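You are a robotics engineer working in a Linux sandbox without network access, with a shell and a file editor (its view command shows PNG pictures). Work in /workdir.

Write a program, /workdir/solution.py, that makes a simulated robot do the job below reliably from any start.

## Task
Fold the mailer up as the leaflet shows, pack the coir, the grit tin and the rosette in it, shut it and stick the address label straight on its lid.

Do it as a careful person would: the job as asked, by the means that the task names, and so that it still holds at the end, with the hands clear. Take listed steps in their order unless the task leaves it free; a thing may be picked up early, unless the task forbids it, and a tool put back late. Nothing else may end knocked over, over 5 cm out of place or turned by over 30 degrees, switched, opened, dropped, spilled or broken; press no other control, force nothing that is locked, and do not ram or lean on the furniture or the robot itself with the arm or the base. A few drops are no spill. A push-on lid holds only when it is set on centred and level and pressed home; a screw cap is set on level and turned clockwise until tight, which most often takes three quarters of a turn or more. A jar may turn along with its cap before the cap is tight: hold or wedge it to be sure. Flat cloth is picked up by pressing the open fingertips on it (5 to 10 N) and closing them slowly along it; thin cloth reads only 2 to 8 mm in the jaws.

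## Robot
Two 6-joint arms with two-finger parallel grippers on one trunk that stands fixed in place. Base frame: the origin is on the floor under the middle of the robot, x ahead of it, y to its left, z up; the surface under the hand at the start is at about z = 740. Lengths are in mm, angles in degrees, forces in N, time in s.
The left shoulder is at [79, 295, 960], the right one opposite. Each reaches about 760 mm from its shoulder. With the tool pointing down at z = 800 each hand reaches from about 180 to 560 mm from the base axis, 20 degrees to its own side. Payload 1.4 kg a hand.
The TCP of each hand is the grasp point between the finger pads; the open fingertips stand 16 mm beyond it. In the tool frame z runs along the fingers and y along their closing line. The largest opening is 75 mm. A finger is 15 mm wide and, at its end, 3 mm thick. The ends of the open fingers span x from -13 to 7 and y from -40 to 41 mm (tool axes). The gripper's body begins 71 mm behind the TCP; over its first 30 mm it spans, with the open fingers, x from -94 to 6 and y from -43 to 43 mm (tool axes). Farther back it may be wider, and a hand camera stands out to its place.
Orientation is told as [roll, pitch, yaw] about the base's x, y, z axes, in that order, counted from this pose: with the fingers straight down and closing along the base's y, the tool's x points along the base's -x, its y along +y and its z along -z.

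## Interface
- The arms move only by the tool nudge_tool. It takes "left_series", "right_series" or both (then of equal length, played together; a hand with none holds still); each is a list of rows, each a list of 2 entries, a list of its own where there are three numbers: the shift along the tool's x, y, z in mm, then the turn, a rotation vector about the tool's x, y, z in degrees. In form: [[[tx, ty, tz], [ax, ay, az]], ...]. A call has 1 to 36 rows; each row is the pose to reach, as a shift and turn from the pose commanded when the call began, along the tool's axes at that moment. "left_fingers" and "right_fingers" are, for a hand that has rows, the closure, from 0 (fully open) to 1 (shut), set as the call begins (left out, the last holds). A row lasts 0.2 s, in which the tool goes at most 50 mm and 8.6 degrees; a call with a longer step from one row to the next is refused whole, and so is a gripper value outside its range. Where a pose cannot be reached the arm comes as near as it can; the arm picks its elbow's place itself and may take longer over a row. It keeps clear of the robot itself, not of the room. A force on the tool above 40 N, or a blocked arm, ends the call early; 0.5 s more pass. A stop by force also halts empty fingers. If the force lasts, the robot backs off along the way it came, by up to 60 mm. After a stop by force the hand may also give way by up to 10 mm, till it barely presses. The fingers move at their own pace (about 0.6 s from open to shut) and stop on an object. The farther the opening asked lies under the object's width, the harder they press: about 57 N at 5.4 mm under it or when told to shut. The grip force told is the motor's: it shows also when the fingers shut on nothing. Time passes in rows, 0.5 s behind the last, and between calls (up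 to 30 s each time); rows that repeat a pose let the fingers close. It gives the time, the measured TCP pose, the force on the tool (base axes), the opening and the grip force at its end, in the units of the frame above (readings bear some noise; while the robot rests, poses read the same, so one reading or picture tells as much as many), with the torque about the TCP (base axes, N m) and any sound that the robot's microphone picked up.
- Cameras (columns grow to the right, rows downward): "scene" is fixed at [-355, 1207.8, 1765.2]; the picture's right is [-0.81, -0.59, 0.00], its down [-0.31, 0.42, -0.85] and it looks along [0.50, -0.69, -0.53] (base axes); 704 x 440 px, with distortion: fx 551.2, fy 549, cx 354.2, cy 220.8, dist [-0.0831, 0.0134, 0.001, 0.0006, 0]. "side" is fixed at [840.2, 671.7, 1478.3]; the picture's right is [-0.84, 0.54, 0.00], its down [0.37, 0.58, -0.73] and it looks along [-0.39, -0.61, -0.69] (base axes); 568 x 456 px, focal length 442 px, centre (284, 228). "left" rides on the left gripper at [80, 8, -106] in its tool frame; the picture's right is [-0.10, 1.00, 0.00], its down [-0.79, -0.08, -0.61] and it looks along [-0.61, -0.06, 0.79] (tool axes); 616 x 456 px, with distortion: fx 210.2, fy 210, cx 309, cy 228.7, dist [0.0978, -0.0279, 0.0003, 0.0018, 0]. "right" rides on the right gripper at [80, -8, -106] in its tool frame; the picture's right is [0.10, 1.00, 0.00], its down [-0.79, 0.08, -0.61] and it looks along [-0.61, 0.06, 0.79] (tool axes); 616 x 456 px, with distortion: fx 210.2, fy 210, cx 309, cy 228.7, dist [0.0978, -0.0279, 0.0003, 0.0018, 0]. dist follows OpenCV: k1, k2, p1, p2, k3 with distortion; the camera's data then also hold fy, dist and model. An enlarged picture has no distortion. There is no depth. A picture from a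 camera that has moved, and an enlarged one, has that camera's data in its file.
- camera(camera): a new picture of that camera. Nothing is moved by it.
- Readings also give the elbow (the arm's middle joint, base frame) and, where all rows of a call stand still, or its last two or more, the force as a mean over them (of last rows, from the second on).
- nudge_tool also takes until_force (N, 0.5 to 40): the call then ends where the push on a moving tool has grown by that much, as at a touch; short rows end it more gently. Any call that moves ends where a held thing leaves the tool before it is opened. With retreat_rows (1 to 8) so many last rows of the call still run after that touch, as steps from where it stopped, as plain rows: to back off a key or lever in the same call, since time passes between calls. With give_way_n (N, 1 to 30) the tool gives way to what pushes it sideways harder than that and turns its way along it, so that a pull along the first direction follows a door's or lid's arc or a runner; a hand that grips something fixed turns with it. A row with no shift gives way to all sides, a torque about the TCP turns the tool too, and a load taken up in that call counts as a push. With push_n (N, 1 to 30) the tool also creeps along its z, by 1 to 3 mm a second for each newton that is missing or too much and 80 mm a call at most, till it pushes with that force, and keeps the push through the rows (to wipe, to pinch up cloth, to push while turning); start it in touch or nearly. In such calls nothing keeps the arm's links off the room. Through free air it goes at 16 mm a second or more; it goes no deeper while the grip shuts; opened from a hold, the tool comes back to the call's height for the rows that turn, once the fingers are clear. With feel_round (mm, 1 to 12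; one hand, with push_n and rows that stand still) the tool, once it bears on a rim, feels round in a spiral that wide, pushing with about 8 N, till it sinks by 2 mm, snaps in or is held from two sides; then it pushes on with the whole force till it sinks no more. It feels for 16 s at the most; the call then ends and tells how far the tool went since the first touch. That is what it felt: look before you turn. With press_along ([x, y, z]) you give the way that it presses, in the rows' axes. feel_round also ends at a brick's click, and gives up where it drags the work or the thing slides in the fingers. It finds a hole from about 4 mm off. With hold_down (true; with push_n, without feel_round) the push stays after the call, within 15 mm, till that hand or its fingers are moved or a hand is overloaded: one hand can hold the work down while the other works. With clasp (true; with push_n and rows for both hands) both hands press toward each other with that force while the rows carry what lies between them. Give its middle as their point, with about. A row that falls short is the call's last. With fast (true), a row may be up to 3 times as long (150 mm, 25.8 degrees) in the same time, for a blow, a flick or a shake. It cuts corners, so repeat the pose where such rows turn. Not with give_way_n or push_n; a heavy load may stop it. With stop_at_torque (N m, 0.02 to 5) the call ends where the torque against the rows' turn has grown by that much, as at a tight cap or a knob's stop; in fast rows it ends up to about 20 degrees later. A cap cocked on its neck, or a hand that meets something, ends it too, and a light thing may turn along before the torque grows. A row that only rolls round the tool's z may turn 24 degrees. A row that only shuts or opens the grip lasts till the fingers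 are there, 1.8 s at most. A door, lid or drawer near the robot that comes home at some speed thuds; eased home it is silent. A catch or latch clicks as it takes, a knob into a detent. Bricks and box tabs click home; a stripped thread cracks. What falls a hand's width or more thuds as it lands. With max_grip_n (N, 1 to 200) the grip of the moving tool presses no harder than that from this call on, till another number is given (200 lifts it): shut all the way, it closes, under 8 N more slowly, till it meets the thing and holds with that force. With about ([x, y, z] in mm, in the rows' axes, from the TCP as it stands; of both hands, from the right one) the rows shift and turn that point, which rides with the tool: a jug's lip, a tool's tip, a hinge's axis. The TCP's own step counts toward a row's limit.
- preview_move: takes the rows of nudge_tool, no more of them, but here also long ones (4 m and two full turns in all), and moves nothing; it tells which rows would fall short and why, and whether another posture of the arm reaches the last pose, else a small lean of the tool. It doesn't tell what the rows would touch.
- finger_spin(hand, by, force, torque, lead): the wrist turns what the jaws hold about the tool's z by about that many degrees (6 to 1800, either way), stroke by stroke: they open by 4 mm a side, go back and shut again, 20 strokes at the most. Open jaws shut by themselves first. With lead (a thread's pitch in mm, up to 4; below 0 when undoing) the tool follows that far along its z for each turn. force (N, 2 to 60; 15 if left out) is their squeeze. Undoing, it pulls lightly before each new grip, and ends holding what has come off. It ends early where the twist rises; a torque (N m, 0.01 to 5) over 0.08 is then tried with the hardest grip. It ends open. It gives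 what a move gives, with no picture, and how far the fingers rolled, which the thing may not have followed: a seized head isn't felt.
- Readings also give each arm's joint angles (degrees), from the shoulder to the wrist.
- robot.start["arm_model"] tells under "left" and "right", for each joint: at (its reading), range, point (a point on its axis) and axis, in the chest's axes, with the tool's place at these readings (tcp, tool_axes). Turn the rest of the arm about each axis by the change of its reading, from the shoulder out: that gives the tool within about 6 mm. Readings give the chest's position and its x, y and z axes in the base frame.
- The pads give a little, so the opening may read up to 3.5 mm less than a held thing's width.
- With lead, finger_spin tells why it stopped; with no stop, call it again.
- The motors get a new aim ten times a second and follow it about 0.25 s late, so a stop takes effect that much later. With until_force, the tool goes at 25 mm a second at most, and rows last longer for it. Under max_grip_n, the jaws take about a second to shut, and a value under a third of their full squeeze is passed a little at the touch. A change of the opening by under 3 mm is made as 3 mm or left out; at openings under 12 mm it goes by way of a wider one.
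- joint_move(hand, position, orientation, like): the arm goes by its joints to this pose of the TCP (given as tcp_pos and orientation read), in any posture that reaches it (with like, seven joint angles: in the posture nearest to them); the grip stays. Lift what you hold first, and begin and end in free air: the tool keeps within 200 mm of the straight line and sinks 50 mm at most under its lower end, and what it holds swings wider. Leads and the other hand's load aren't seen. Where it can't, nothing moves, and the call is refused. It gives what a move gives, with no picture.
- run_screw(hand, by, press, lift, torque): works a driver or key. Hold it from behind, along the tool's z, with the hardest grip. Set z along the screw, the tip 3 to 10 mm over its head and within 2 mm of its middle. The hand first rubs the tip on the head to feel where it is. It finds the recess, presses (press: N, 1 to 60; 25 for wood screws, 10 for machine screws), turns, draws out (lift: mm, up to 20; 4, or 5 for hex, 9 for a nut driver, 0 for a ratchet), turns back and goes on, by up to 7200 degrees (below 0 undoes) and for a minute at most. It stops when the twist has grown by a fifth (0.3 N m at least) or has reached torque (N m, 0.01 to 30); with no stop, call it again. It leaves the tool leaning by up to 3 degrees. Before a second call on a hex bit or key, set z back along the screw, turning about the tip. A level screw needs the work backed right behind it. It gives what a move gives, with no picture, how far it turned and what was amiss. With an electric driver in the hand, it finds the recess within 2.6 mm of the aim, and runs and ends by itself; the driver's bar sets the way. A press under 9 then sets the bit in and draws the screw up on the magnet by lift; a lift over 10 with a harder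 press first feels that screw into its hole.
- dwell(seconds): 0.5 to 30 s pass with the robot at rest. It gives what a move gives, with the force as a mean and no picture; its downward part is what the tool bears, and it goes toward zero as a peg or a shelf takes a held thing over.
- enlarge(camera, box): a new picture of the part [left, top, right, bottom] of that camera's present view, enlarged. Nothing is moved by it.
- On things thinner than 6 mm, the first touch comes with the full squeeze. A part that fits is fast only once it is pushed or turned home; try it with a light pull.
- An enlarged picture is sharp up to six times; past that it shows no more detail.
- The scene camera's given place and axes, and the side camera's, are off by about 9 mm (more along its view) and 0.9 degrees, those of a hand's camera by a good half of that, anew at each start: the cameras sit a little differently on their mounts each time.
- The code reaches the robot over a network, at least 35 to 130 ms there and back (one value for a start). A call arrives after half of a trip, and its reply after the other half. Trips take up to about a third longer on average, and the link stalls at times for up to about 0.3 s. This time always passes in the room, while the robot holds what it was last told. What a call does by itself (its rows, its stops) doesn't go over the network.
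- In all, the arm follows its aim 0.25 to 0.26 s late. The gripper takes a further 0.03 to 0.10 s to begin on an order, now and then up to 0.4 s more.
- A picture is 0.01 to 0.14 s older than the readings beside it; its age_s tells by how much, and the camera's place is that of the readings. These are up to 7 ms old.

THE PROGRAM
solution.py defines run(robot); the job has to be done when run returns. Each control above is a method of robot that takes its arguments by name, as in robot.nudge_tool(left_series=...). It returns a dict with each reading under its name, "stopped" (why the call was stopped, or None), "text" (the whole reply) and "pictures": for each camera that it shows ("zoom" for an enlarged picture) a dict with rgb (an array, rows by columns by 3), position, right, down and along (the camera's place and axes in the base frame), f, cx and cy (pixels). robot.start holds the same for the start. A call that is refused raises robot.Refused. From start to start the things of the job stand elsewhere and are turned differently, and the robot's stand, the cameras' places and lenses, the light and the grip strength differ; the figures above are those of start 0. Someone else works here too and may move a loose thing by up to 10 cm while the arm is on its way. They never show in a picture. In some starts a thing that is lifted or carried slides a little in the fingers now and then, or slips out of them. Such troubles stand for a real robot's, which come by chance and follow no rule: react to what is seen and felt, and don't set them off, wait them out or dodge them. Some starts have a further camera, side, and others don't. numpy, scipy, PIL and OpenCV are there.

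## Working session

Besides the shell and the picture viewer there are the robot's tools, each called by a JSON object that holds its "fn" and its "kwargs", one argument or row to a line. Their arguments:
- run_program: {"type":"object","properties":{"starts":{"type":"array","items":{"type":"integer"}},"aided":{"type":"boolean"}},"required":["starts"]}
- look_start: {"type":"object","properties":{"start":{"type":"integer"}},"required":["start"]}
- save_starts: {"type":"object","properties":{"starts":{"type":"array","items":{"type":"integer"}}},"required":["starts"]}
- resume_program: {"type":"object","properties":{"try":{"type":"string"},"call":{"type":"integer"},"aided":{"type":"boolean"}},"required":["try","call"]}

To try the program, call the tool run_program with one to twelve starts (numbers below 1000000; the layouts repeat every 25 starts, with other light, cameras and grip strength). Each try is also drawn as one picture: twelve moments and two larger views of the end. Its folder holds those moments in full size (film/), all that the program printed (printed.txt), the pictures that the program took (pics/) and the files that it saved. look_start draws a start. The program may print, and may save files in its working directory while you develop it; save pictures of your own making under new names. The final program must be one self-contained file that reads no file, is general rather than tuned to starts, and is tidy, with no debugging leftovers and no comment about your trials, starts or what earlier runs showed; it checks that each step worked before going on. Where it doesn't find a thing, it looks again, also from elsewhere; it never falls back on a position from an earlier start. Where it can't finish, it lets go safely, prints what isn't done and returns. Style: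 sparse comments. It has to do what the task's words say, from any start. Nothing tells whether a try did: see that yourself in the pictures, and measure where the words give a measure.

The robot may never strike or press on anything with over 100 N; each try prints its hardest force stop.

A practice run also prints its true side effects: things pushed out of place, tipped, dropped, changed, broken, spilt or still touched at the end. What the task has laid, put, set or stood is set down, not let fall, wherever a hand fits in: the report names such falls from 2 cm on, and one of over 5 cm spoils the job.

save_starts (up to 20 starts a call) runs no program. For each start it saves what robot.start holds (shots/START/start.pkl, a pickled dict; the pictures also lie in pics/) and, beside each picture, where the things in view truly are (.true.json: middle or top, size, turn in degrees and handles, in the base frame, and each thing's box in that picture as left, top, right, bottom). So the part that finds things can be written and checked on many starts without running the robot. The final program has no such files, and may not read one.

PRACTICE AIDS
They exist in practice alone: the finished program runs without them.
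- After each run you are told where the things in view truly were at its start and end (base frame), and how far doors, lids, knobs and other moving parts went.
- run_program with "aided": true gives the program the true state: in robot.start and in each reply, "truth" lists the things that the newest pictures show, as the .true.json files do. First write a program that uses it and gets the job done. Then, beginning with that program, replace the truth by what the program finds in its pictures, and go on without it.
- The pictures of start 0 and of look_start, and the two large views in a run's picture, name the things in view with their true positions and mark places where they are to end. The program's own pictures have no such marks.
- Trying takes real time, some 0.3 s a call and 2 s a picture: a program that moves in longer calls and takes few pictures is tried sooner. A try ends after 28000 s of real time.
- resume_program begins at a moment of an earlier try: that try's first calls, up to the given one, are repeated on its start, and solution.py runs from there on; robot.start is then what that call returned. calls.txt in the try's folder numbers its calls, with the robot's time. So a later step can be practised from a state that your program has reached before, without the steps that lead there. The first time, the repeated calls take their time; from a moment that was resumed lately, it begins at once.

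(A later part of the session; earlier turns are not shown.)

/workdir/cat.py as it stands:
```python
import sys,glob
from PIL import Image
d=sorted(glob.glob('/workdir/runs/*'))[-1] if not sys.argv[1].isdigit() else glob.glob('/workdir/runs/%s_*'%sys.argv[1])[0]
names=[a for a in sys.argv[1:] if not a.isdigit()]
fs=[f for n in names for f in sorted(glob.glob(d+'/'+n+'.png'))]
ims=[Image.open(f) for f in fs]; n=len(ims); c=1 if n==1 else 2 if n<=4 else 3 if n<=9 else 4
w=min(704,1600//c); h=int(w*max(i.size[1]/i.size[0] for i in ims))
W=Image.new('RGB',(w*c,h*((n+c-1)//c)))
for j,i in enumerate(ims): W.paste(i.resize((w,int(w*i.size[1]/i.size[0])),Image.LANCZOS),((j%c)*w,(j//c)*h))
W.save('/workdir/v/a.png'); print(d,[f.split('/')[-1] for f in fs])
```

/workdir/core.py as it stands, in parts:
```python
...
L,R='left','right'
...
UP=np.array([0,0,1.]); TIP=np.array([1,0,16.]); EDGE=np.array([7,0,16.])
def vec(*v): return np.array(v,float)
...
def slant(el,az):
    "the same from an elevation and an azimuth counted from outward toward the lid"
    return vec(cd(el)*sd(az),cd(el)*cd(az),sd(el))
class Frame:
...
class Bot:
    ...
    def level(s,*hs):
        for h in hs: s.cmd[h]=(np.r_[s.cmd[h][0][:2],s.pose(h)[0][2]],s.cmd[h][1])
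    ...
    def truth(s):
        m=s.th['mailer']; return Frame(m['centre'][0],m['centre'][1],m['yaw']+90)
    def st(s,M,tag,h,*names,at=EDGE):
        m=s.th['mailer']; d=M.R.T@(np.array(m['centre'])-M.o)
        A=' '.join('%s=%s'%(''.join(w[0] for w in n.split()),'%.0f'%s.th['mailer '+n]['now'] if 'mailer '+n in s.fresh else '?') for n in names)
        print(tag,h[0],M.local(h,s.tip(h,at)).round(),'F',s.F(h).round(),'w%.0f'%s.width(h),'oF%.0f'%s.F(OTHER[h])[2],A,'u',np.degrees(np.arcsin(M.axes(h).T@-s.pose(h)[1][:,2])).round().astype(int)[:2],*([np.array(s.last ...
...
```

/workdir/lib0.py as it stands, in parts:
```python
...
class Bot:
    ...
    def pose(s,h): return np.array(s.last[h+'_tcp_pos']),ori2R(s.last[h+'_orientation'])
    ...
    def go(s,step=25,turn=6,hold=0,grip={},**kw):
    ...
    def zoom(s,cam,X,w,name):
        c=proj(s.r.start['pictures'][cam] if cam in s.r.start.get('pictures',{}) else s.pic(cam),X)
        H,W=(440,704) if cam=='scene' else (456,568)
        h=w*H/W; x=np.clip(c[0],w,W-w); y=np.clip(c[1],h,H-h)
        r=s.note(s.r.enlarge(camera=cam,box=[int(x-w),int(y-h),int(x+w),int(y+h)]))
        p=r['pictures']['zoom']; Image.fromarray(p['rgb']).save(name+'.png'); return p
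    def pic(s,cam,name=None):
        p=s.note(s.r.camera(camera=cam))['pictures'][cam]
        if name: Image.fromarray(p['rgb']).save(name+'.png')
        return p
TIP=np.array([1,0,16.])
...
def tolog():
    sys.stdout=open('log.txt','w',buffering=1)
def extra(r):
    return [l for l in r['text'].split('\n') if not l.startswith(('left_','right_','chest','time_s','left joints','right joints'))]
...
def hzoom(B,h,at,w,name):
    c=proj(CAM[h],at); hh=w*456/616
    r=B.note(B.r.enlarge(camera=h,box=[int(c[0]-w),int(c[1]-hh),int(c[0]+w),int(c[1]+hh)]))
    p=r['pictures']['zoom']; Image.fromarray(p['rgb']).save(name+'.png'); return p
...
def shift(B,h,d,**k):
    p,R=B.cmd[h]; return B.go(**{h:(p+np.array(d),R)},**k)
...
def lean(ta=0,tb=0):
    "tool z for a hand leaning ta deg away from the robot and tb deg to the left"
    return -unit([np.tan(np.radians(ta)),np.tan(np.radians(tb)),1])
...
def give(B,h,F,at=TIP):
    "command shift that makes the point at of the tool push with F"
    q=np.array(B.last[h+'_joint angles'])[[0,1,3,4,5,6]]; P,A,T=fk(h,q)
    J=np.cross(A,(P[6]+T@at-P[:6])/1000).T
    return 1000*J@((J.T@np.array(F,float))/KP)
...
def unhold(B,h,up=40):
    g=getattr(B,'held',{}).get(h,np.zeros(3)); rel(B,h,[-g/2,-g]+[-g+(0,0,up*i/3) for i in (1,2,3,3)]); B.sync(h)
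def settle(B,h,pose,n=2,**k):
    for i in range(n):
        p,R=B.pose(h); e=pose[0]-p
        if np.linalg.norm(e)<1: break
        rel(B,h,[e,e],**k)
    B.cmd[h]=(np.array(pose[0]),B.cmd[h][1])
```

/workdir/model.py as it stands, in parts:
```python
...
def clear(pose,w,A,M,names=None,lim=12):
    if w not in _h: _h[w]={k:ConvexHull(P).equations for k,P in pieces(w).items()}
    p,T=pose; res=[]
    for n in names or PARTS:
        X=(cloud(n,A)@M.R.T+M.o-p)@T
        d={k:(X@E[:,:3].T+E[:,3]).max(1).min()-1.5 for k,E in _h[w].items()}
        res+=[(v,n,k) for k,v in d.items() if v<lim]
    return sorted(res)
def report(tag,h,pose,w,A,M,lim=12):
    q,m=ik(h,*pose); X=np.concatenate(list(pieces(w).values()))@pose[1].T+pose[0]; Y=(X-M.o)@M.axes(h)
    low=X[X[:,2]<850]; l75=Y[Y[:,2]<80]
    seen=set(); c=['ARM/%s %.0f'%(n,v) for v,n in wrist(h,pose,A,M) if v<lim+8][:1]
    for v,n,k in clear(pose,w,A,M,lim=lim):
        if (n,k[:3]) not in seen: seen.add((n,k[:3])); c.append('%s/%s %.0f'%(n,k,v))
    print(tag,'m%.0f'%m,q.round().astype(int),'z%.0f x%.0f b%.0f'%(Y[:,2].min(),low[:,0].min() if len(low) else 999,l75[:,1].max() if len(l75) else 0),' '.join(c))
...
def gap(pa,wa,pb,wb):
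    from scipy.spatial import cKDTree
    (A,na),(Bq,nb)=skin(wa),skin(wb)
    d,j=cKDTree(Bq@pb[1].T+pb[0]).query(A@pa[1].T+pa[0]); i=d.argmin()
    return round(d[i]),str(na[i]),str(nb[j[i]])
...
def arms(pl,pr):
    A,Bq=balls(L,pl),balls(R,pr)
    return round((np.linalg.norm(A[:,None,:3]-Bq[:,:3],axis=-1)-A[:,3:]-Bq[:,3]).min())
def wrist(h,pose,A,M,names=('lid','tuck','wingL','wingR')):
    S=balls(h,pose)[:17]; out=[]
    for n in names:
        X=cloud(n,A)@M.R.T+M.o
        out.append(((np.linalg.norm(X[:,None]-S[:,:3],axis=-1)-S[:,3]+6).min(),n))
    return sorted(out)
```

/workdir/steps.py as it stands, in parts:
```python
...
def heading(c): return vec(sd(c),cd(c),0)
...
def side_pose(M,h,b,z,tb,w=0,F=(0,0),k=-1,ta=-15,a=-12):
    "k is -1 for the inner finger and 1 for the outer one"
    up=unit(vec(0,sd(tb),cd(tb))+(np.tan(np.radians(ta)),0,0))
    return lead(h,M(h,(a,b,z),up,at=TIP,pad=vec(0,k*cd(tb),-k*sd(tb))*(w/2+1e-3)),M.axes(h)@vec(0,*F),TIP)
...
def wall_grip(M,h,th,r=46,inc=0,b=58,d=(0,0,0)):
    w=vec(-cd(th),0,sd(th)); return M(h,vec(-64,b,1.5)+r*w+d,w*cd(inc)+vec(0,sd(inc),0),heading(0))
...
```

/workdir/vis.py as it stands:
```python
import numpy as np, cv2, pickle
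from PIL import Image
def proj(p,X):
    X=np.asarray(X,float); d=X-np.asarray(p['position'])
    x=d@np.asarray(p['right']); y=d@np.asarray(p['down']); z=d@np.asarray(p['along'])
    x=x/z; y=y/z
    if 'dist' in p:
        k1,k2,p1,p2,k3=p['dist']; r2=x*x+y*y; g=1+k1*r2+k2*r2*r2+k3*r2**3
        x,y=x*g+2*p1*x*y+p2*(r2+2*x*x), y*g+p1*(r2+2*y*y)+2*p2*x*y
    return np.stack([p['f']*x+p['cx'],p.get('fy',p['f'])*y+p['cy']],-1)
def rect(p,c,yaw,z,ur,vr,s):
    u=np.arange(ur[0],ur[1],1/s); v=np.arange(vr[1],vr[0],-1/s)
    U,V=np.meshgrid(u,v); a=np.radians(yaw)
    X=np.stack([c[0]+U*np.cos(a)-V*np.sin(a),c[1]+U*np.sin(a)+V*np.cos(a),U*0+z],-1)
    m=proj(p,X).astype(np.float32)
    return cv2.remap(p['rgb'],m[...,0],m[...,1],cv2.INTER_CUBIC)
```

```bash
cd /workdir; cat >> steps.py <<'EOF'
def stand_back(B,M,h):
    s=lambda t: B.st(M,t,h,'back wall','lid',h+' lid wing',h+' back ear','front wall',at=TIP)
    P=lambda a,b=130,z=138: M(h,(a,b,z),slant(40,0),(0,0,-1))
    B.go({h:[P(40,200,140),P(122,195),P(122)]},{h:0},rest=1); s('behind')
    B.go({h:P(48)},step=10,rest=1); s('pushed')
    B.go({h:[P(85),P(85,200)]},step=15,rest=1); s('off')
EOF
cat > solution.py <<'EOF'
import sys; sys.path.insert(0,'/workdir')
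from steps import *
from lib0 import hzoom
def run(robot):
    tolog(); B=Bot(robot); B.pic('scene'); M=B.truth(); h=L
    def s(t):
        B.st(M,t,h,h+' outer wall',h+' wall top',h+' inner wall',h+' front ear',h+' back ear','front wall','back wall',at=TIP)
        e=[e for e in extra(B.last) if 'stop' not in e]
        if e: print('    ',e)
    def look(n):
        p,T=B.pose(R); X=T.T@(B.truth().o+B.truth().R@(0,97,15)-p); hzoom(B,R,X,70,n)
    S=lambda *a,**k: side_pose(M,h,*a,**k)
    s('start'); stand_back(B,M,h)
    B.go({h:[S(200,140,20),S(266,50,26),S(266,25,26)]},{h:0}); B.go({h:S(266,12,26)},step=5,rest=1); B.settle({h:S(264,4,26)}); s('near')
    B.go({h:[S(*v) for v in [(242,3,26,0,(-3,0)),(240,20,26,0,(-3,1)),(235,38,26,0,(-3,1)),(222,56,28,0,(-2,1)),(205,74,30,0,(-2,1)),(180,92,32,0,(-1,1)),(145,112,35,0,(-2,0)),(106,122,40,0,(-3,0))]]},step=8,rest=1); s('up')
    B.go({h:S(106,124,45,75,(-3,0))},{h:75},rest=1); s('open')
    for v in [(72,108,45,75,(-3,-2)),(54,74,45,75,(0,-4))]:
        B.go({h:S(*v)},step=8,rest=1); s(v[:2])
    for w,tb in [(60,36),(45,27),(30,16),(18,6),(0,0)]:
        B.go({h:S(105,24,tb,max(w,10),(-4,0),1)},{h:w},rest=2,max_grip_n=30); s(w)
    look('s1')
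    B.go({h:S(100,24,0,0)},{h:40},rest=2,max_grip_n=200); s('open'); look('s2')
EOF
```

```text
(no output)
```

{"fn": "resume_program", "kwargs": {
  "try": "092_start15",
  "call": 136,
  "aided": true
}}

```text
start 15: the program ran to its end; ended at 330 s after 20 calls; force stops 0; side effects: parcel front is still touched; parcel left inner is still touched; picture: runs/093_start15/film.png
truly, at the start (base frame, mm): mailer middle [368.0, 19.0, 741.0], turned -91.0 degrees; coir middle [482.0, 425.0, 760.0], turned -83.0 degrees; mailer inside top [372.0, 19.0, 743.0], turned -91.0 degrees; grit tin middle [398.0, 415.0, 760.0], turned -83.0 degrees; rosette middle [315.0, 407.0, 766.0], turned -83.0 degrees; address label middle [375.0, -320.0, 815.0], turned -100.0 degrees; mailer right front ear middle [269.0, -109.0, 741.0], turned to -0.0 degrees (shut 90.0, open 0.0); mailer front wall middle [269.0, 20.0, 741.0], turned to 0.0 degrees (shut 90.0, open 0.0); mailer right outer wall middle [366.0, -119.0, 741.0], turned to 0.0 degrees (shut 90.0, open 0.0); mailer right wall top middle [365.0, -157.0, 741.0], turned to 0.0 degrees (shut 90.0, open 0.0); mailer right inner wall middle [365.0, -194.0, 741.0], turned to 0.0 degrees (shut 90.0, open 0.0); mailer left front ear middle [272.0, 149.0, 741.0], turned to -0.0 degrees (shut 90.0, open 0.0); mailer right back ear middle [463.0, -111.0, 741.0], turned to 0.0 degrees (shut 90.0, open 0.0); mailer back wall middle [466.0, 18.0, 741.0], turned to -0.0 degrees (shut 90.0, open 0.0); mailer left outer wall middle [369.0, 157.0, 741.0], turned to 0.0 degrees (shut 90.0, open 0.0); goods board middle [398.0, 415.0, 744.0], turned -83.0 degrees
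truly, at the end (base frame, mm): mailer middle [384.0, 63.0, 741.0], turned -93.0 degrees; coir middle [482.0, 425.0, 760.0], turned -83.0 degrees; mailer inside top [387.0, 63.0, 743.0], turned -93.0 degrees; grit tin middle [398.0, 415.0, 760.0], turned -83.0 degrees; rosette middle [315.0, 407.0, 766.0], turned -83.0 degrees; address label middle [375.0, -320.0, 815.0], turned -100.0 degrees; mailer left front ear middle [353.0, 164.0, 774.0], turned to 89.6 degrees (shut 90.0, open 0.0); mailer left inner wall middle [387.0, 147.0, 785.0], turned to 116.4 degrees (shut 90.0, open 0.0); mailer left outer wall middle [388.0, 166.0, 776.0], turned to 89.5 degrees (shut 90.0, open 0.0); mailer left wall top middle [388.0, 164.0, 813.0], turned to 37.9 degrees (shut 90.0, open 0.0); mailer right front ear middle [315.0, -63.0, 775.0], turned to 0.7 degrees (shut 90.0, open 0.0); mailer left back ear middle [428.0, 161.0, 779.0], turned to 89.5 degrees (shut 90.0, open 0.0); mailer front wall middle [320.0, 66.0, 776.0], turned to 91.0 degrees (shut 90.0, open 0.0); mailer right outer wall middle [377.0, -75.0, 742.0], turned to 0.6 degrees (shut 90.0, open 0.0); mailer right wall top middle [376.0, -113.0, 742.0], turned to 0.2 degrees (shut 90.0, open 0.0); mailer back wall middle [452.0, 60.0, 776.0], turned to 81.7 degrees (shut 90.0, open 0.0)
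truly, parts that move: mailer right front ear turns from 90 (shut) to 0 (open) degrees: -0 at the start, -0 to 0.8 on the way, 0.7 at the end; mailer front wall turns from 90 (shut) to 0 (open) degrees: 0 at the start, 0 to 91.8 on the way, 91 at the end; mailer right outer wall turns from 90 (shut) to 0 (open) degrees: 0 at the start, 0 to 0.7 on the way, 0.6 at the end; mailer right wall top turns from 90 (shut) to 0 (open) degrees: 0 at the start, 0 to 0.3 on the way, 0.2 at the end; mailer right inner wall turns from 90 (shut) to 0 (open) degrees: 0 at the start, 0 to 6.4 on the way, 6.4 at the end; mailer left front ear turns from 90 (shut) to 0 (open) degrees: -0 at the start, -0 to 90.1 on the way, 89.6 at the end; mailer right back ear turns from 90 (shut) to 0 (open) degrees: 0 at the start, -27 to 0 on the way, -27 at the end; mailer back wall turns from 90 (shut) to 0 (open) degrees: -0 at the start, -0 to 92.2 on the way, 81.7 at the end
```

```bash
cd /workdir; ./lg
```

```text
start l [ 22. 136.  85.] F [ 1.  1. -4.] w0 oF29 low=0 lwt=0 liw=13 lfe=84 lbe=76 fw=90 bw=? u [-22  23] M 0 0 2 r0 t0
behind l [117. 129. 139.] F [10.  2. -0.] w0 oF28 bw=79 l=-4 llw=4 lbe=76 fw=90 u [ 1 50] M 0 0 2 r0 t0
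pushed l [ 49. 129. 139.] F [7. 1. 0.] w0 oF29 bw=92 l=3 llw=13 lbe=76 fw=92 u [ 0 50] M 0 0 3 r0 t1
off l [ 85. 196. 143.] F [-8. -3. -1.] w0 oF29 bw=91 l=? llw=5 lbe=76 fw=91 u [ 0 51] M 0 0 2 r0 t0
near l [-12. 264.   3.] F [-4. -1.  2.] w0 oF28 low=-0 lwt=0 liw=13 lfe=? lbe=? fw=91 bw=91 u [-14  25] M 0 0 2 r0 t0
up l [-14. 103. 122.] F [ 2.  1. -1.] w0 oF28 low=74 lwt=9 liw=31 lfe=89 lbe=86 fw=91 bw=? u [-14  37] M 1 0 2 r-1 t0
open l [-14. 128. 100.] F [1. 1. 2.] w74 oF28 low=77 lwt=6 liw=27 lfe=89 lbe=86 fw=91 bw=? u [-15  42] M 1 0 2 r-1 t0
(72, 108) l [-17.  95.  83.] F [-0.  3.  4.] w74 oF28 low=90 lwt=10 liw=33 lfe=90 lbe=90 fw=91 bw=? u [-14  44] M 1 0 2 r-1 t0
(54, 74) l [-15.  81.  47.] F [0. 1. 4.] w74 oF28 low=90 lwt=14 liw=75 lfe=90 lbe=90 fw=91 bw=? u [-14  45] M 1 0 1 r-1 t0
  STOP stopped in row 4 (left hand): the held thing left the tool; the commanded pose is now the measured one
60 l [-14.  80.  40.] F [ 0.  5. -5.] w58 oF28 low=90 lwt=11 liw=101 lfe=90 lbe=90 fw=91 bw=80 u [-15  33] M 1 0 1 r-1 t0
  STOP stopped in row 4 (left hand): the held thing left the tool; the commanded pose is now the measured one
45 l [-13.  84.  34.] F [-0.  5. -4.] w45 oF16 low=90 lwt=10 liw=120 lfe=90 lbe=90 fw=91 bw=80 u [-15  24] M 1 -1 1 r-1 t0
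30 l [-13.  89.  30.] F [-4.  6.  1.] w31 oF4 low=90 lwt=22 liw=126 lfe=90 lbe=90 fw=91 bw=80 u [-15  13] M 2 -1 1 r-2 t0
18 l [-13.  94.  28.] F [-2.  6.  5.] w21 oF4 low=90 lwt=37 liw=124 lfe=90 lbe=90 fw=91 bw=81 u [-15   4] M 2 -1 1 r-2 t0
0 l [-12.  99.  27.] F [-4.  8.  6.] w12 oF4 low=90 lwt=50 liw=125 lfe=90 lbe=90 fw=91 bw=81 u [-15  -2] M 2 -1 1 r-2 t0
open l [-12.  98.  24.] F [ 4. -4. -2.] w40 oF4 low=90 lwt=38 liw=116 lfe=90 lbe=90 fw=91 bw=82 u [-15   1] M 2 -1 1 r-2 t0
156 329.6 s enlarge
```

```bash
cd /workdir; cat > t1.py <<'EOF'
from model import *
from steps import *
for x0,y0 in ((383,63),(360,20),(400,0)):
  M=Frame(x0,y0,0)
  A=dict(front=90,back=91,feL=80,beL=76,feR=80,beR=76)
  for h in (L,R):
    for ta in (-16,-22,-28):
        P=side_pose(M,h,107,10,0,0,ta=ta,a=2)
        report('%s %d'%(h,ta),h,P,40,A,M,lim=10)
  print(gap(side_pose(M,L,107,10,0,0,ta=-22,a=2),40,wall_grip(M,R,90,40,22,50),3),arms(side_pose(M,L,107,10,0,0,ta=-22,a=2),wall_grip(M,R,90,40,22,50)))
EOF
python3 t1.py
```

```text
left -16 m55 [ 22  29 120  15  96  21] z8 x259 b151 ARM/tuck -17 wingL/body -12 lid/body -12 lid/root- -6 wingL/root+ -6 lid/motor -6 tuck/motor -5 wingL/motor -1 wingL/fin+ 3 lid/fin- 3 outerL/tip+ 4 base/tip- 4
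left -22 m48 [ 24  26 127   6  99  22] z8 x240 b151 ARM/tuck 4 wingL/root+ -6 lid/root- -5 lid/body -3 wingL/body -2 outerL/tip+ 4 base/tip- 4 wingL/fin+ 8 lid/fin- 8 lid/motor 10 feL/body 10
left -28 m41 [ 25  24 134  -3 101  22] z7 x231 b151 wingL/root+ 2 lid/root- 2 base/tip- 3 outerL/tip+ 4 lid/body 6 wingL/body 6 feL/body 6
right -16 m61 [ 39  40 100  27 100  38] z8 x259 b151 ARM/tuck -10 wingR/body -12 lid/body -12 lid/root+ -6 wingR/root- -6 lid/motor -6 tuck/motor -5 wingR/motor -1 wingR/fin- 3 lid/fin+ 3 outerR/tip- 4 base/tip+ 4
right -22 m68 [ 41  37 107  19 104  38] z8 x240 b151 ARM/tuck 11 wingR/root- -6 lid/root+ -5 lid/body -3 wingR/body -2 outerR/tip- 4 base/tip+ 4 wingR/fin+ 8 lid/fin+ 8 lid/motor 10 feR/body 10
right -28 m62 [ 43  35 113  11 109  39] z7 x231 b151 wingR/root- 2 lid/root+ 2 base/tip+ 3 outerR/tip- 4 lid/body 6 wingR/body 6 feR/body 6
(59, 'body', 'root-') 56
left -16 m55 [ 30  29 120  16  98  29] z8 x236 b151 ARM/tuck -14 wingL/body -12 lid/body -12 lid/root- -6 wingL/root+ -6 lid/motor -6 tuck/motor -5 wingL/motor -1 wingL/fin+ 3 lid/fin- 3 outerL/tip+ 4 base/tip- 4
left -22 m48 [ 32  26 127   8 101  30] z8 x217 b151 ARM/tuck 7 wingL/root+ -6 lid/root- -5 lid/body -3 wingL/body -2 outerL/tip+ 4 base/tip- 4 wingL/fin+ 8 lid/fin- 8 lid/motor 10 feL/body 10
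left -28 m42 [ 34  24 133  -1 105  31] z7 x208 b151 wingL/root+ 2 lid/root- 2 base/tip- 3 outerL/tip+ 4 lid/body 6 wingL/body 6 feL/body 6
right -16 m61 [ 36  33 114  20  99  35] z8 x236 b151 ARM/tuck -12 wingR/body -12 lid/body -12 lid/root+ -6 wingR/root- -6 lid/motor -6 tuck/motor -5 wingR/motor -1 wingR/fin- 3 lid/fin+ 3 outerR/tip- 4 base/tip+ 4
right -22 m55 [ 38  30 120  12 103  36] z8 x217 b151 ARM/tuck 10 wingR/root- -6 lid/root+ -5 lid/body -3 wingR/body -2 outerR/tip- 4 base/tip+ 4 wingR/fin+ 8 lid/fin+ 8 lid/motor 10 feR/body 10
right -28 m49 [ 40  28 126   4 107  36] z7 x208 b151 wingR/root- 2 lid/root+ 2 base/tip+ 3 outerR/tip- 4 lid/body 6 wingR/body 6 feR/body 6
(59, 'body', 'root-') 49
left -16 m66 [ 30  36 108  22  98  29] z8 x276 b151 ARM/tuck -14 wingL/body -12 lid/body -12 lid/root- -6 wingL/root+ -6 lid/motor -6 tuck/motor -5 wingL/motor -1 wingL/fin+ 3 lid/fin- 3 outerL/tip+ 4 base/tip- 4
left -22 m60 [ 31  33 115  13 101  30] z8 x257 b151 ARM/tuck 7 wingL/root+ -6 lid/root- -5 lid/body -3 wingL/body -2 outerL/tip+ 4 base/tip- 4 wingL/fin+ 8 lid/fin- 8 lid/motor 10 feL/body 10
left -28 m54 [ 33  31 121   4 105  30] z7 x248 b151 wingL/root+ 2 lid/root- 2 base/tip- 3 outerL/tip+ 4 lid/body 6 wingL/body 6 feL/body 6
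right -16 m66 [ 30  36 108  22  98  29] z8 x276 b151 ARM/tuck -14 wingR/body -12 lid/body -12 lid/root+ -6 wingR/root- -6 lid/motor -6 tuck/motor -5 wingR/motor -1 wingR/fin- 3 lid/fin+ 3 outerR/tip- 4 base/tip+ 4
right -22 m60 [ 31  33 115  13 101  30] z8 x257 b151 ARM/tuck 7 wingR/root- -6 lid/root+ -5 lid/body -3 wingR/body -2 outerR/tip- 4 base/tip+ 4 wingR/fin+ 8 lid/fin+ 8 lid/motor 10 feR/body 10
right -28 m54 [ 33  31 121   4 105  30] z7 x248 b151 wingR/root- 2 lid/root+ 2 base/tip+ 3 outerR/tip- 4 lid/body 6 wingR/body 6 feR/body 6
(59, 'body', 'root-') 52
```

```bash
cd /workdir; cat > t1.py <<'EOF'
from model import *
from steps import *
M=Frame(383,63,-2)
A=dict(front=90,back=91,lid=-2,wingL=5,feL=90,beL=90)
h=L
for ta,a in ((-15,-12),(-28,-12),(-34,-8)):
    print(ta,a)
    for v in [(200,140,20),(264,4,26),(180,92,32),(145,112,35),(106,122,40),(106,124,45,75),(72,108,45,75),(54,74,45,75),(105,24,36,60,(0,0),1),(105,24,16,30,(0,0),1),(105,24,0,10,(0,0),1)]:
        P=side_pose(M,h,*v,ta=ta,a=a); w=v[3] if len(v)>3 else 0
        q,m=ik(h,*P); c=[(round(d),n,k) for d,n,k in clear(P,w,A,M,['lid','wingL','back','front'],10)][:2]
        print('  ',v[:3],'m%.0f'%m,c,[(round(d),n) for d,n in wrist(h,P,A,M)][:1],gap(P,w,wall_grip(M,R,90,40,22,50),3)[0])
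EOF
python3 t1.py
```

```text
-15 -12
   (200, 140, 20) m46 [] [(163, 'wingL')] 182
   (264, 4, 26) m55 [] [(171, 'wingL')] 248
   (180, 92, 32) m53 [] [(129, 'wingL')] 169
   (145, 112, 35) m53 [] [(118, 'wingL')] 131
   (106, 122, 40) m50 [] [(102, 'wingL')] 92
   (106, 124, 45) m43 [] [(106, 'wingL')] 91
   (72, 108, 45) m45 [(-3, 'wingL', 'root-'), (-2, 'wingL', 'body')] [(69, 'wingL')] 65
   (54, 74, 45) m44 [(-5, 'wingL', 'body'), (-4, 'wingL', 'root-')] [(36, 'wingL')] 64
   (105, 24, 36) m45 [(-5, 'wingL', 'body'), (-4, 'wingL', 'root-')] [(26, 'wingL')] 61
   (105, 24, 16) m49 [(-6, 'wingL', 'root+'), (-4, 'wingL', 'body')] [(18, 'tuck')] 61
   (105, 24, 0) m55 [(-5, 'wingL', 'root+'), (-3, 'wingL', 'root-')] [(-2, 'tuck')] 45
-28 -12
   (200, 140, 20) m45 [] [(177, 'wingL')] 182
   (264, 4, 26) m40 [] [(185, 'wingL')] 246
   (180, 92, 32) m37 [] [(145, 'wingL')] 166
   (145, 112, 35) m37 [] [(136, 'wingL')] 131
   (106, 122, 40) m35 [] [(124, 'wingL')] 91
   (106, 124, 45) m33 [] [(124, 'wingL')] 90
   (72, 108, 45) m30 [] [(93, 'wingL')] 64
   (54, 74, 45) m29 [] [(66, 'wingL')] 61
   (105, 24, 36) m30 [] [(61, 'wingL')] 59
   (105, 24, 16) m35 [(10, 'wingL', 'root+')] [(55, 'tuck')] 61
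   (105, 24, 0) m40 [] [(45, 'tuck')] 44
-34 -8
   (200, 140, 20) m39 [] [(182, 'wingL')] 180
   (264, 4, 26) m34 [] [(190, 'wingL')] 246
   (180, 92, 32) m31 [] [(151, 'wingL')] 163
   (145, 112, 35) m31 [] [(143, 'wingL')] 131
   (106, 122, 40) m29 [] [(132, 'wingL')] 92
   (106, 124, 45) m27 [] [(131, 'wingL')] 91
   (72, 108, 45) m25 [] [(103, 'wingL')] 65
   (54, 74, 45) m23 [] [(79, 'wingL')] 59
   (105, 24, 36) m25 [] [(75, 'wingL')] 58
   (105, 24, 16) m29 [] [(70, 'tuck')] 61
   (105, 24, 0) m35 [] [(62, 'tuck')] 43
```

```bash
cd /workdir; sed -i 's/S=lambda \*a,\*\*k: side_pose(M,h,\*a,\*\*k)/S=lambda *a,**k: side_pose(M,h,*a,ta=-29,**k)/' solution.py; grep -n "S=lambda" solution.py
```

```text
12:    S=lambda *a,**k: side_pose(M,h,*a,ta=-29,**k)
```

{"fn": "resume_program", "kwargs": {
  "try": "093_start15",
  "call": 136,
  "aided": true
}}

```text
start 15: the program ran to its end; ended at 331 s after 20 calls; force stops 0; side effects: parcel front is still touched; parcel left side is still touched; parcel left roll is still touched; parcel left inner is still touched; picture: runs/094_start15/film.png
truly, at the start (base frame, mm): mailer middle [368.0, 19.0, 741.0], turned -91.0 degrees; coir middle [482.0, 425.0, 760.0], turned -83.0 degrees; mailer inside top [372.0, 19.0, 743.0], turned -91.0 degrees; grit tin middle [398.0, 415.0, 760.0], turned -83.0 degrees; rosette middle [315.0, 407.0, 766.0], turned -83.0 degrees; address label middle [375.0, -320.0, 815.0], turned -100.0 degrees; mailer right front ear middle [269.0, -109.0, 741.0], turned to -0.0 degrees (shut 90.0, open 0.0); mailer front wall middle [269.0, 20.0, 741.0], turned to 0.0 degrees (shut 90.0, open 0.0); mailer right outer wall middle [366.0, -119.0, 741.0], turned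 to 0.0 degrees (shut 90.0, open 0.0); mailer right wall top middle [365.0, -157.0, 741.0], turned to 0.0 degrees (shut 90.0, open 0.0); mailer right inner wall middle [365.0, -194.0, 741.0], turned to 0.0 degrees (shut 90.0, open 0.0); mailer left front ear middle [272.0, 149.0, 741.0], turned to -0.0 degrees (shut 90.0, open 0.0); mailer right back ear middle [463.0, -111.0, 741.0], turned to 0.0 degrees (shut 90.0, open 0.0); mailer back wall middle [466.0, 18.0, 741.0], turned to -0.0 degrees (shut 90.0, open 0.0); mailer left outer wall middle [369.0, 157.0, 741.0], turned to 0.0 degrees (shut 90.0, open 0.0); goods board middle [398.0, 415.0, 744.0], turned -83.0 degrees
truly, at the end (base frame, mm): mailer middle [383.0, 64.0, 742.0], turned -92.0 degrees; coir middle [482.0, 425.0, 760.0], turned -83.0 degrees; mailer inside top [387.0, 63.0, 743.0], turned -92.0 degrees; grit tin middle [398.0, 415.0, 760.0], turned -83.0 degrees; rosette middle [315.0, 407.0, 766.0], turned -83.0 degrees; address label middle [375.0, -320.0, 815.0], turned -100.0 degrees; mailer left front ear middle [353.0, 166.0, 774.0], turned to 88.8 degrees (shut 90.0, open 0.0); mailer left outer wall middle [388.0, 177.0, 775.0], turned to 72.7 degrees (shut 90.0, open 0.0); mailer left wall top middle [388.0, 188.0, 811.0], turned to 10.0 degrees (shut 90.0, open 0.0); mailer right front ear middle [314.0, -62.0, 775.0], turned to 0.7 degrees (shut 90.0, open 0.0); mailer left inner wall middle [387.0, 159.0, 832.0], turned to 66.0 degrees (shut 90.0, open 0.0); mailer left back ear middle [429.0, 164.0, 779.0], turned to 85.3 degrees (shut 90.0, open 0.0); mailer front wall middle [319.0, 66.0, 776.0], turned to 90.9 degrees (shut 90.0, open 0.0); mailer right outer wall middle [377.0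, -74.0, 742.0], turned to 0.7 degrees (shut 90.0, open 0.0); mailer right wall top middle [375.0, -112.0, 742.0], turned to 0.2 degrees (shut 90.0, open 0.0); mailer back wall middle [453.0, 61.0, 776.0], turned to 79.4 degrees (shut 90.0, open 0.0)
truly, parts that move: mailer right front ear turns from 90 (shut) to 0 (open) degrees: -0 at the start, -0 to 0.8 on the way, 0.7 at the end; mailer front wall turns from 90 (shut) to 0 (open) degrees: 0 at the start, 0 to 91.8 on the way, 90.9 at the end; mailer right outer wall turns from 90 (shut) to 0 (open) degrees: 0 at the start, 0 to 0.7 on the way, 0.7 at the end; mailer right wall top turns from 90 (shut) to 0 (open) degrees: 0 at the start, 0 to 0.3 on the way, 0.2 at the end; mailer right inner wall turns from 90 (shut) to 0 (open) degrees: 0 at the start, 0 to 6.4 on the way, 6.4 at the end; mailer left front ear turns from 90 (shut) to 0 (open) degrees: -0 at the start, -0 to 89.3 on the way, 88.8 at the end; mailer right back ear turns from 90 (shut) to 0 (open) degrees: 0 at the start, -27 to 0 on the way, -27 at the end; mailer back wall turns from 90 (shut) to 0 (open) degrees: -0 at the start, -0 to 92.2 on the way, 79.4 at the end
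```

```bash
cd /workdir; ./lg; python3 cat.py 's*'
```

```text
start l [ 22. 136.  85.] F [ 1.  1. -4.] w0 oF29 low=0 lwt=0 liw=13 lfe=84 lbe=76 fw=90 bw=? u [-22  23] M 0 0 2 r0 t0
behind l [117. 129. 139.] F [10.  2. -0.] w0 oF28 bw=79 l=-4 llw=4 lbe=76 fw=90 u [ 1 50] M 0 0 2 r0 t0
pushed l [ 49. 129. 139.] F [7. 1. 0.] w0 oF29 bw=92 l=3 llw=13 lbe=76 fw=92 u [ 0 50] M 0 0 3 r0 t1
off l [ 85. 196. 143.] F [-8. -3. -1.] w0 oF29 bw=91 l=? llw=5 lbe=76 fw=91 u [ 0 51] M 0 0 2 r0 t0
near l [-13. 264.   3.] F [-3. -2.  2.] w0 oF28 low=-0 lwt=0 liw=13 lfe=? lbe=? fw=91 bw=91 u [-28  23] M 0 0 2 r0 t0
up l [-15. 104. 121.] F [ 5.  1. -1.] w0 oF28 low=74 lwt=8 liw=32 lfe=89 lbe=86 fw=91 bw=? u [-29  33] M 1 0 2 r-1 t0
open l [-15. 129.  98.] F [-0.  0.  3.] w74 oF28 low=52 lwt=2 liw=21 lfe=88 lbe=79 fw=91 bw=? u [-28  37] M 1 0 2 r-1 t0
(72, 108) l [-17.  96.  82.] F [-0.  4.  3.] w74 oF28 low=73 lwt=-0 liw=19 lfe=89 lbe=85 fw=91 bw=? u [-28  39] M 1 0 2 r-1 t0
(54, 74) l [-16.  87.  40.] F [-4.  8.  9.] w75 oF28 low=62 lwt=8 liw=36 lfe=88 lbe=82 fw=91 bw=? u [-28  38] M 2 -1 1 r-2 t0
60 l [-19.  84.  36.] F [-2.  6. -8.] w69 oF28 low=68 lwt=9 liw=42 lfe=89 lbe=84 fw=91 bw=79 u [-28  29] M 1 0 2 r-1 t0
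45 l [-21.  88.  30.] F [-7.  7. -0.] w60 oF28 low=66 lwt=1 liw=62 lfe=88 lbe=83 fw=91 bw=79 u [-27  21] M 1 0 1 r-1 t0
30 l [-21.  86.  27.] F [-7.  5.  1.] w58 oF28 low=73 lwt=-0 liw=63 lfe=89 lbe=85 fw=91 bw=79 u [-27  14] M 1 0 1 r-1 t0
18 l [-21.  87.  25.] F [-9.  5.  3.] w58 oF28 low=80 lwt=0 liw=63 lfe=89 lbe=87 fw=91 bw=79 u [-27   6] M 1 0 1 r-1 t0
0 l [-21.  88.  24.] F [-8.  4.  4.] w57 oF28 low=83 lwt=3 liw=63 lfe=89 lbe=88 fw=91 bw=79 u [-27   1] M 1 0 2 r-2 t0
open l [-21. 101.  22.] F [ 2. -3.  0.] w57 oF28 low=73 lwt=10 liw=66 lfe=89 lbe=85 fw=91 bw=79 u [-27   1] M 1 0 2 r-1 t0
156 330.8 s enlarge
/workdir/runs/094_start15 ['s1.png', 's2.png']
```

View /workdir/v/a.png

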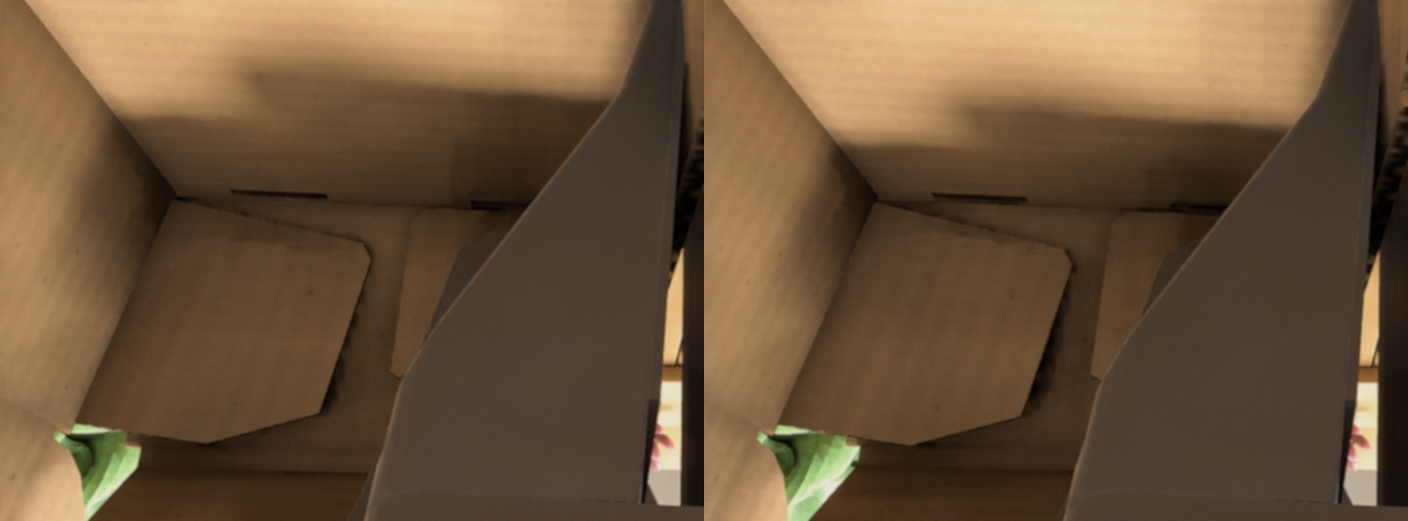

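```bash
cd /workdir; grep -n "" runs/093_start15/calls.txt | sed -n 150,158p; cat > solution.py <<'EOF'
import sys; sys.path.insert(0,'/workdir')
from steps import *
from lib0 import hzoom
def run(robot):
    tolog(); B=Bot(robot); B.pic('scene'); M=B.truth(); h=L
    def s(t,h=L):
        B.st(M,t,h,'left outer wall','left wall top','left inner wall','left front ear','left back ear','front wall','back wall',at=TIP)
        e=[e for e in extra(B.last) if 'stop' not in e]
        if e: print('    ',e)
    S=lambda *a,**k: side_pose(M,h,*a,**k)
    B.shift({h:[0*UP]*3},{h:0},max_grip_n=200); s('hard')
    B.go({h:S(100,28,0,0)},{h:15},rest=1); s('open')
    B.go({h:S(100,27,0,0,ta=-32,a=-8)},step=8,turn=4,rest=1); s('pitched')
    B.unhold(R,0*UP); B.level(R); B.shift({R:[0*UP]*2},{R:30}); s('R open',R)
    B.shift({R:[UP*z for z in (15,30,50,70,70)]}); s('R up',R)
    P=lambda a,b=130,z=138: M(R,(a,b,z),slant(40,0),(0,0,-1))
    B.go({R:[M(R,(-60,150,150),slant(60,-20),(0,1,0)),P(40,200,150),P(122,195),P(122)]},{R:0},rest=1); s('behind',R)
    B.go({R:P(45)},step=10,rest=1); s('pushed',R)
    B.go({R:[P(85),P(85,200)]},step=15,rest=1); s('off',R)
    Q=lambda a,b=50,z=50: M(R,(a,b,z),lean(-25,25),heading(0))
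    B.go({R:[M(R,(-60,170,150),slant(60,-20),(0,1,0)),Q(-110,60,110),Q(-100)]},rest=1); s('front',R)
    B.go({R:Q(-63)},step=6,rest=1); s('pushed',R)
    B.zoom('scene',M.o+(0,30,40),90,'s1')
    B.shift({h:[0*UP]*3},{h:0}); s('hard')
    B.shift({h:[0*UP]*3},{h:15}); s('light')
    B.go({h:S(100,27,0,0,ta=-44,a=12)},step=8,turn=4,rest=1); s('pitched')
    for i in range(4):
        B.shift({h:[B.give(h,-UP*6,vec(5,0,-65))]*3}); s('press')
    B.zoom('scene',M.o+(0,30,40),90,'s2')
EOF
```

```text
150:150 323.6 s nudge_tool
151:151 325.1 s nudge_tool
152:152 326.5 s nudge_tool
153:153 328.0 s nudge_tool
154:154 328.1 s enlarge
155:155 329.5 s nudge_tool
156:156 329.6 s enlarge
```

{"fn": "resume_program", "kwargs": {
  "try": "093_start15",
  "call": 153,
  "aided": true
}}

```text
start 15: the program ran to its end; ended at 364 s after 22 calls; force stops 0; side effects: parcel left side is still touched; parcel left inner is still touched; parcel front is still touched; picture: runs/095_start15/film.png
truly, at the start (base frame, mm): mailer middle [368.0, 19.0, 741.0], turned -91.0 degrees; coir middle [482.0, 425.0, 760.0], turned -83.0 degrees; mailer inside top [372.0, 19.0, 743.0], turned -91.0 degrees; grit tin middle [398.0, 415.0, 760.0], turned -83.0 degrees; rosette middle [315.0, 407.0, 766.0], turned -83.0 degrees; address label middle [375.0, -320.0, 815.0], turned -100.0 degrees; mailer right front ear middle [269.0, -109.0, 741.0], turned to -0.0 degrees (shut 90.0, open 0.0); mailer front wall middle [269.0, 20.0, 741.0], turned to 0.0 degrees (shut 90.0, open 0.0); mailer right outer wall middle [366.0, -119.0, 741.0], turned to 0.0 degrees (shut 90.0, open 0.0); mailer right wall top middle [365.0, -157.0, 741.0], turned to 0.0 degrees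 (shut 90.0, open 0.0); mailer right inner wall middle [365.0, -194.0, 741.0], turned to 0.0 degrees (shut 90.0, open 0.0); mailer left front ear middle [272.0, 149.0, 741.0], turned to -0.0 degrees (shut 90.0, open 0.0); mailer right back ear middle [463.0, -111.0, 741.0], turned to 0.0 degrees (shut 90.0, open 0.0); mailer back wall middle [466.0, 18.0, 741.0], turned to -0.0 degrees (shut 90.0, open 0.0); mailer left outer wall middle [369.0, 157.0, 741.0], turned to 0.0 degrees (shut 90.0, open 0.0); goods board middle [398.0, 415.0, 744.0], turned -83.0 degrees
truly, at the end (base frame, mm): mailer middle [404.0, 52.0, 742.0], turned -93.0 degrees; coir middle [482.0, 425.0, 760.0], turned -83.0 degrees; mailer inside top [408.0, 52.0, 743.0], turned -93.0 degrees; grit tin middle [398.0, 415.0, 760.0], turned -83.0 degrees; rosette middle [315.0, 407.0, 766.0], turned -83.0 degrees; address label middle [375.0, -320.0, 815.0], turned -100.0 degrees; mailer left front ear middle [368.0, 154.0, 778.0], turned to 89.9 degrees (shut 90.0, open 0.0); mailer left outer wall middle [408.0, 155.0, 777.0], turned to 90.3 degrees (shut 90.0, open 0.0); mailer left inner wall middle [408.0, 146.0, 781.0], turned to 120.1 degrees (shut 90.0, open 0.0); mailer left wall top middle [408.0, 152.0, 813.0], turned to 53.8 degrees (shut 90.0, open 0.0); mailer front wall middle [335.0, 55.0, 775.0], turned to 82.3 degrees (shut 90.0, open 0.0); mailer left back ear middle [448.0, 150.0, 779.0], turned to 89.9 degrees (shut 90.0, open 0.0); mailer right front ear middle [329.0, -74.0, 774.0], turned to 0.7 degrees (shut 90.0, open 0.0); mailer right outer wall middle [397.0, -86.0, 742.0], turned to 0.1 degrees (shut 90.0, open 0.0); mailer back wall middle [472.0, 48.0, 777.0],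 turned to 82.5 degrees (shut 90.0, open 0.0); mailer left lid wing middle [488.0, 166.0, 874.0], turned to 4.8 degrees (shut 90.0, open 0.0)
truly, parts that move: mailer right front ear turns from 90 (shut) to 0 (open) degrees: -0 at the start, -0 to 0.8 on the way, 0.7 at the end; mailer front wall turns from 90 (shut) to 0 (open) degrees: 0 at the start, 0 to 91.8 on the way, 82.3 at the end; mailer right outer wall turns from 90 (shut) to 0 (open) degrees: 0 at the start, -0.1 to 0.7 on the way, 0.1 at the end; mailer right wall top turns from 90 (shut) to 0 (open) degrees: 0 at the start, 0 to 0.3 on the way, 0.2 at the end; mailer right inner wall turns from 90 (shut) to 0 (open) degrees: 0 at the start, 0 to 6.4 on the way, 6.4 at the end; mailer left front ear turns from 90 (shut) to 0 (open) degrees: -0 at the start, -0 to 90.1 on the way, 89.9 at the end; mailer right back ear turns from 90 (shut) to 0 (open) degrees: 0 at the start, -27.1 to 0 on the way, -27.1 at the end; mailer back wall turns from 90 (shut) to 0 (open) degrees: -0 at the start, -0 to 92.2 on the way, 82.5 at the end
```

```bash
cd /workdir; ./lg; python3 cat.py 's*'
```

```text
hard l [-18. 101.  27.] F [2. 4. 4.] w8 oF4 low=90 lwt=56 liw=124 lfe=90 lbe=90 fw=91 bw=82 u [-15  -3] M 0 0 1 r0 t0
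open l [-17.  98.  26.] F [3. 0. 3.] w14 oF4 low=90 lwt=51 liw=122 lfe=90 lbe=90 fw=91 bw=82 u [-14   0] M 0 0 1 r0 t0
pitched l [-16.  98.  21.] F [ 3.  1. -0.] w14 oF4 low=90 lwt=53 liw=121 lfe=90 lbe=90 fw=91 bw=82 u [-30   0] M 0 0 1 r0 t0
R open r [-71.  63.  45.] F [-0. -2.  2.] w30 oF-2 low=90 lwt=53 liw=121 lfe=90 lbe=90 fw=83 bw=82 u [ 0 27] M 5 -8 4 r1 t2
R up r [-70.  63. 112.] F [ 1. -0. -3.] w30 oF-2 low=90 lwt=53 liw=121 lfe=90 lbe=90 fw=83 bw=82 u [ 0 27] M 5 -8 4 r1 t2
behind r [118. 128. 138.] F [-9. -1. -0.] w0 oF-2 low=90 lwt=53 liw=121 lfe=90 lbe=90 fw=83 bw=82 u [ 1 50] M 5 -8 4 r1 t2
pushed r [ 46. 129. 136.] F [ 8. -1. -1.] w0 oF-2 low=90 lwt=55 liw=121 lfe=90 lbe=90 fw=83 bw=? u [ 0 50] M -11 -10 4 r-9 t1
off r [ 86. 199. 133.] F [ 8.  0. -1.] w0 oF-1 low=90 lwt=55 liw=120 lfe=90 lbe=90 fw=83 bw=82 u [ 0 49] M -4 -10 3 r-5 t1
front r [-102.   50.   49.] F [-0.  1.  3.] w0 oF-2 low=90 lwt=55 liw=120 lfe=90 lbe=90 fw=83 bw=83 u [-22  23] M -3 -10 3 r-4 t1
pushed r [-65.  50.  49.] F [-5. -6.  2.] w0 oF-2 low=90 lwt=55 liw=120 lfe=90 lbe=90 fw=83 bw=83 u [-23  23] M 10 -8 4 r3 t2
hard l [-7. 91. 24.] F [ 4. -2. -0.] w8 oF2 low=90 lwt=58 liw=121 lfe=90 lbe=90 fw=83 bw=83 u [-32   1] M 11 -11 10 r2 t4
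light l [-7. 92. 24.] F [ 0.  0. -0.] w14 oF2 low=90 lwt=53 liw=121 lfe=90 lbe=90 fw=82 bw=82 u [-32   1] M 11 -7 3 r3 t1
pitched l [10. 88. 24.] F [ 0. -0.  3.] w14 oF2 low=90 lwt=53 liw=120 lfe=90 lbe=90 fw=82 bw=82 u [-43   2] M 23 -13 4 r0 t2
press l [ 7. 90. 21.] F [ 0. -0.  3.] w14 oF2 low=90 lwt=53 liw=120 lfe=90 lbe=90 fw=82 bw=82 u [-43   2] M 22 -11 2 r0 t0
press l [ 6. 90. 20.] F [0. 0. 5.] w14 oF2 low=90 lwt=53 liw=120 lfe=90 lbe=90 fw=82 bw=82 u [-44   2] M 21 -10 1 r0 t0
press l [ 6. 91. 19.] F [ 1. -0.  6.] w14 oF2 low=90 lwt=54 liw=120 lfe=90 lbe=90 fw=82 bw=82 u [-45   2] M 21 -10 1 r0 t0
press l [ 5. 90. 19.] F [0. 1. 9.] w14 oF2 low=90 lwt=54 liw=120 lfe=90 lbe=90 fw=82 bw=82 u [-46   3] M 21 -10 2 r0 t0
175 363.5 s enlarge
/workdir/runs/095_start15 ['s1.png', 's2.png']
```

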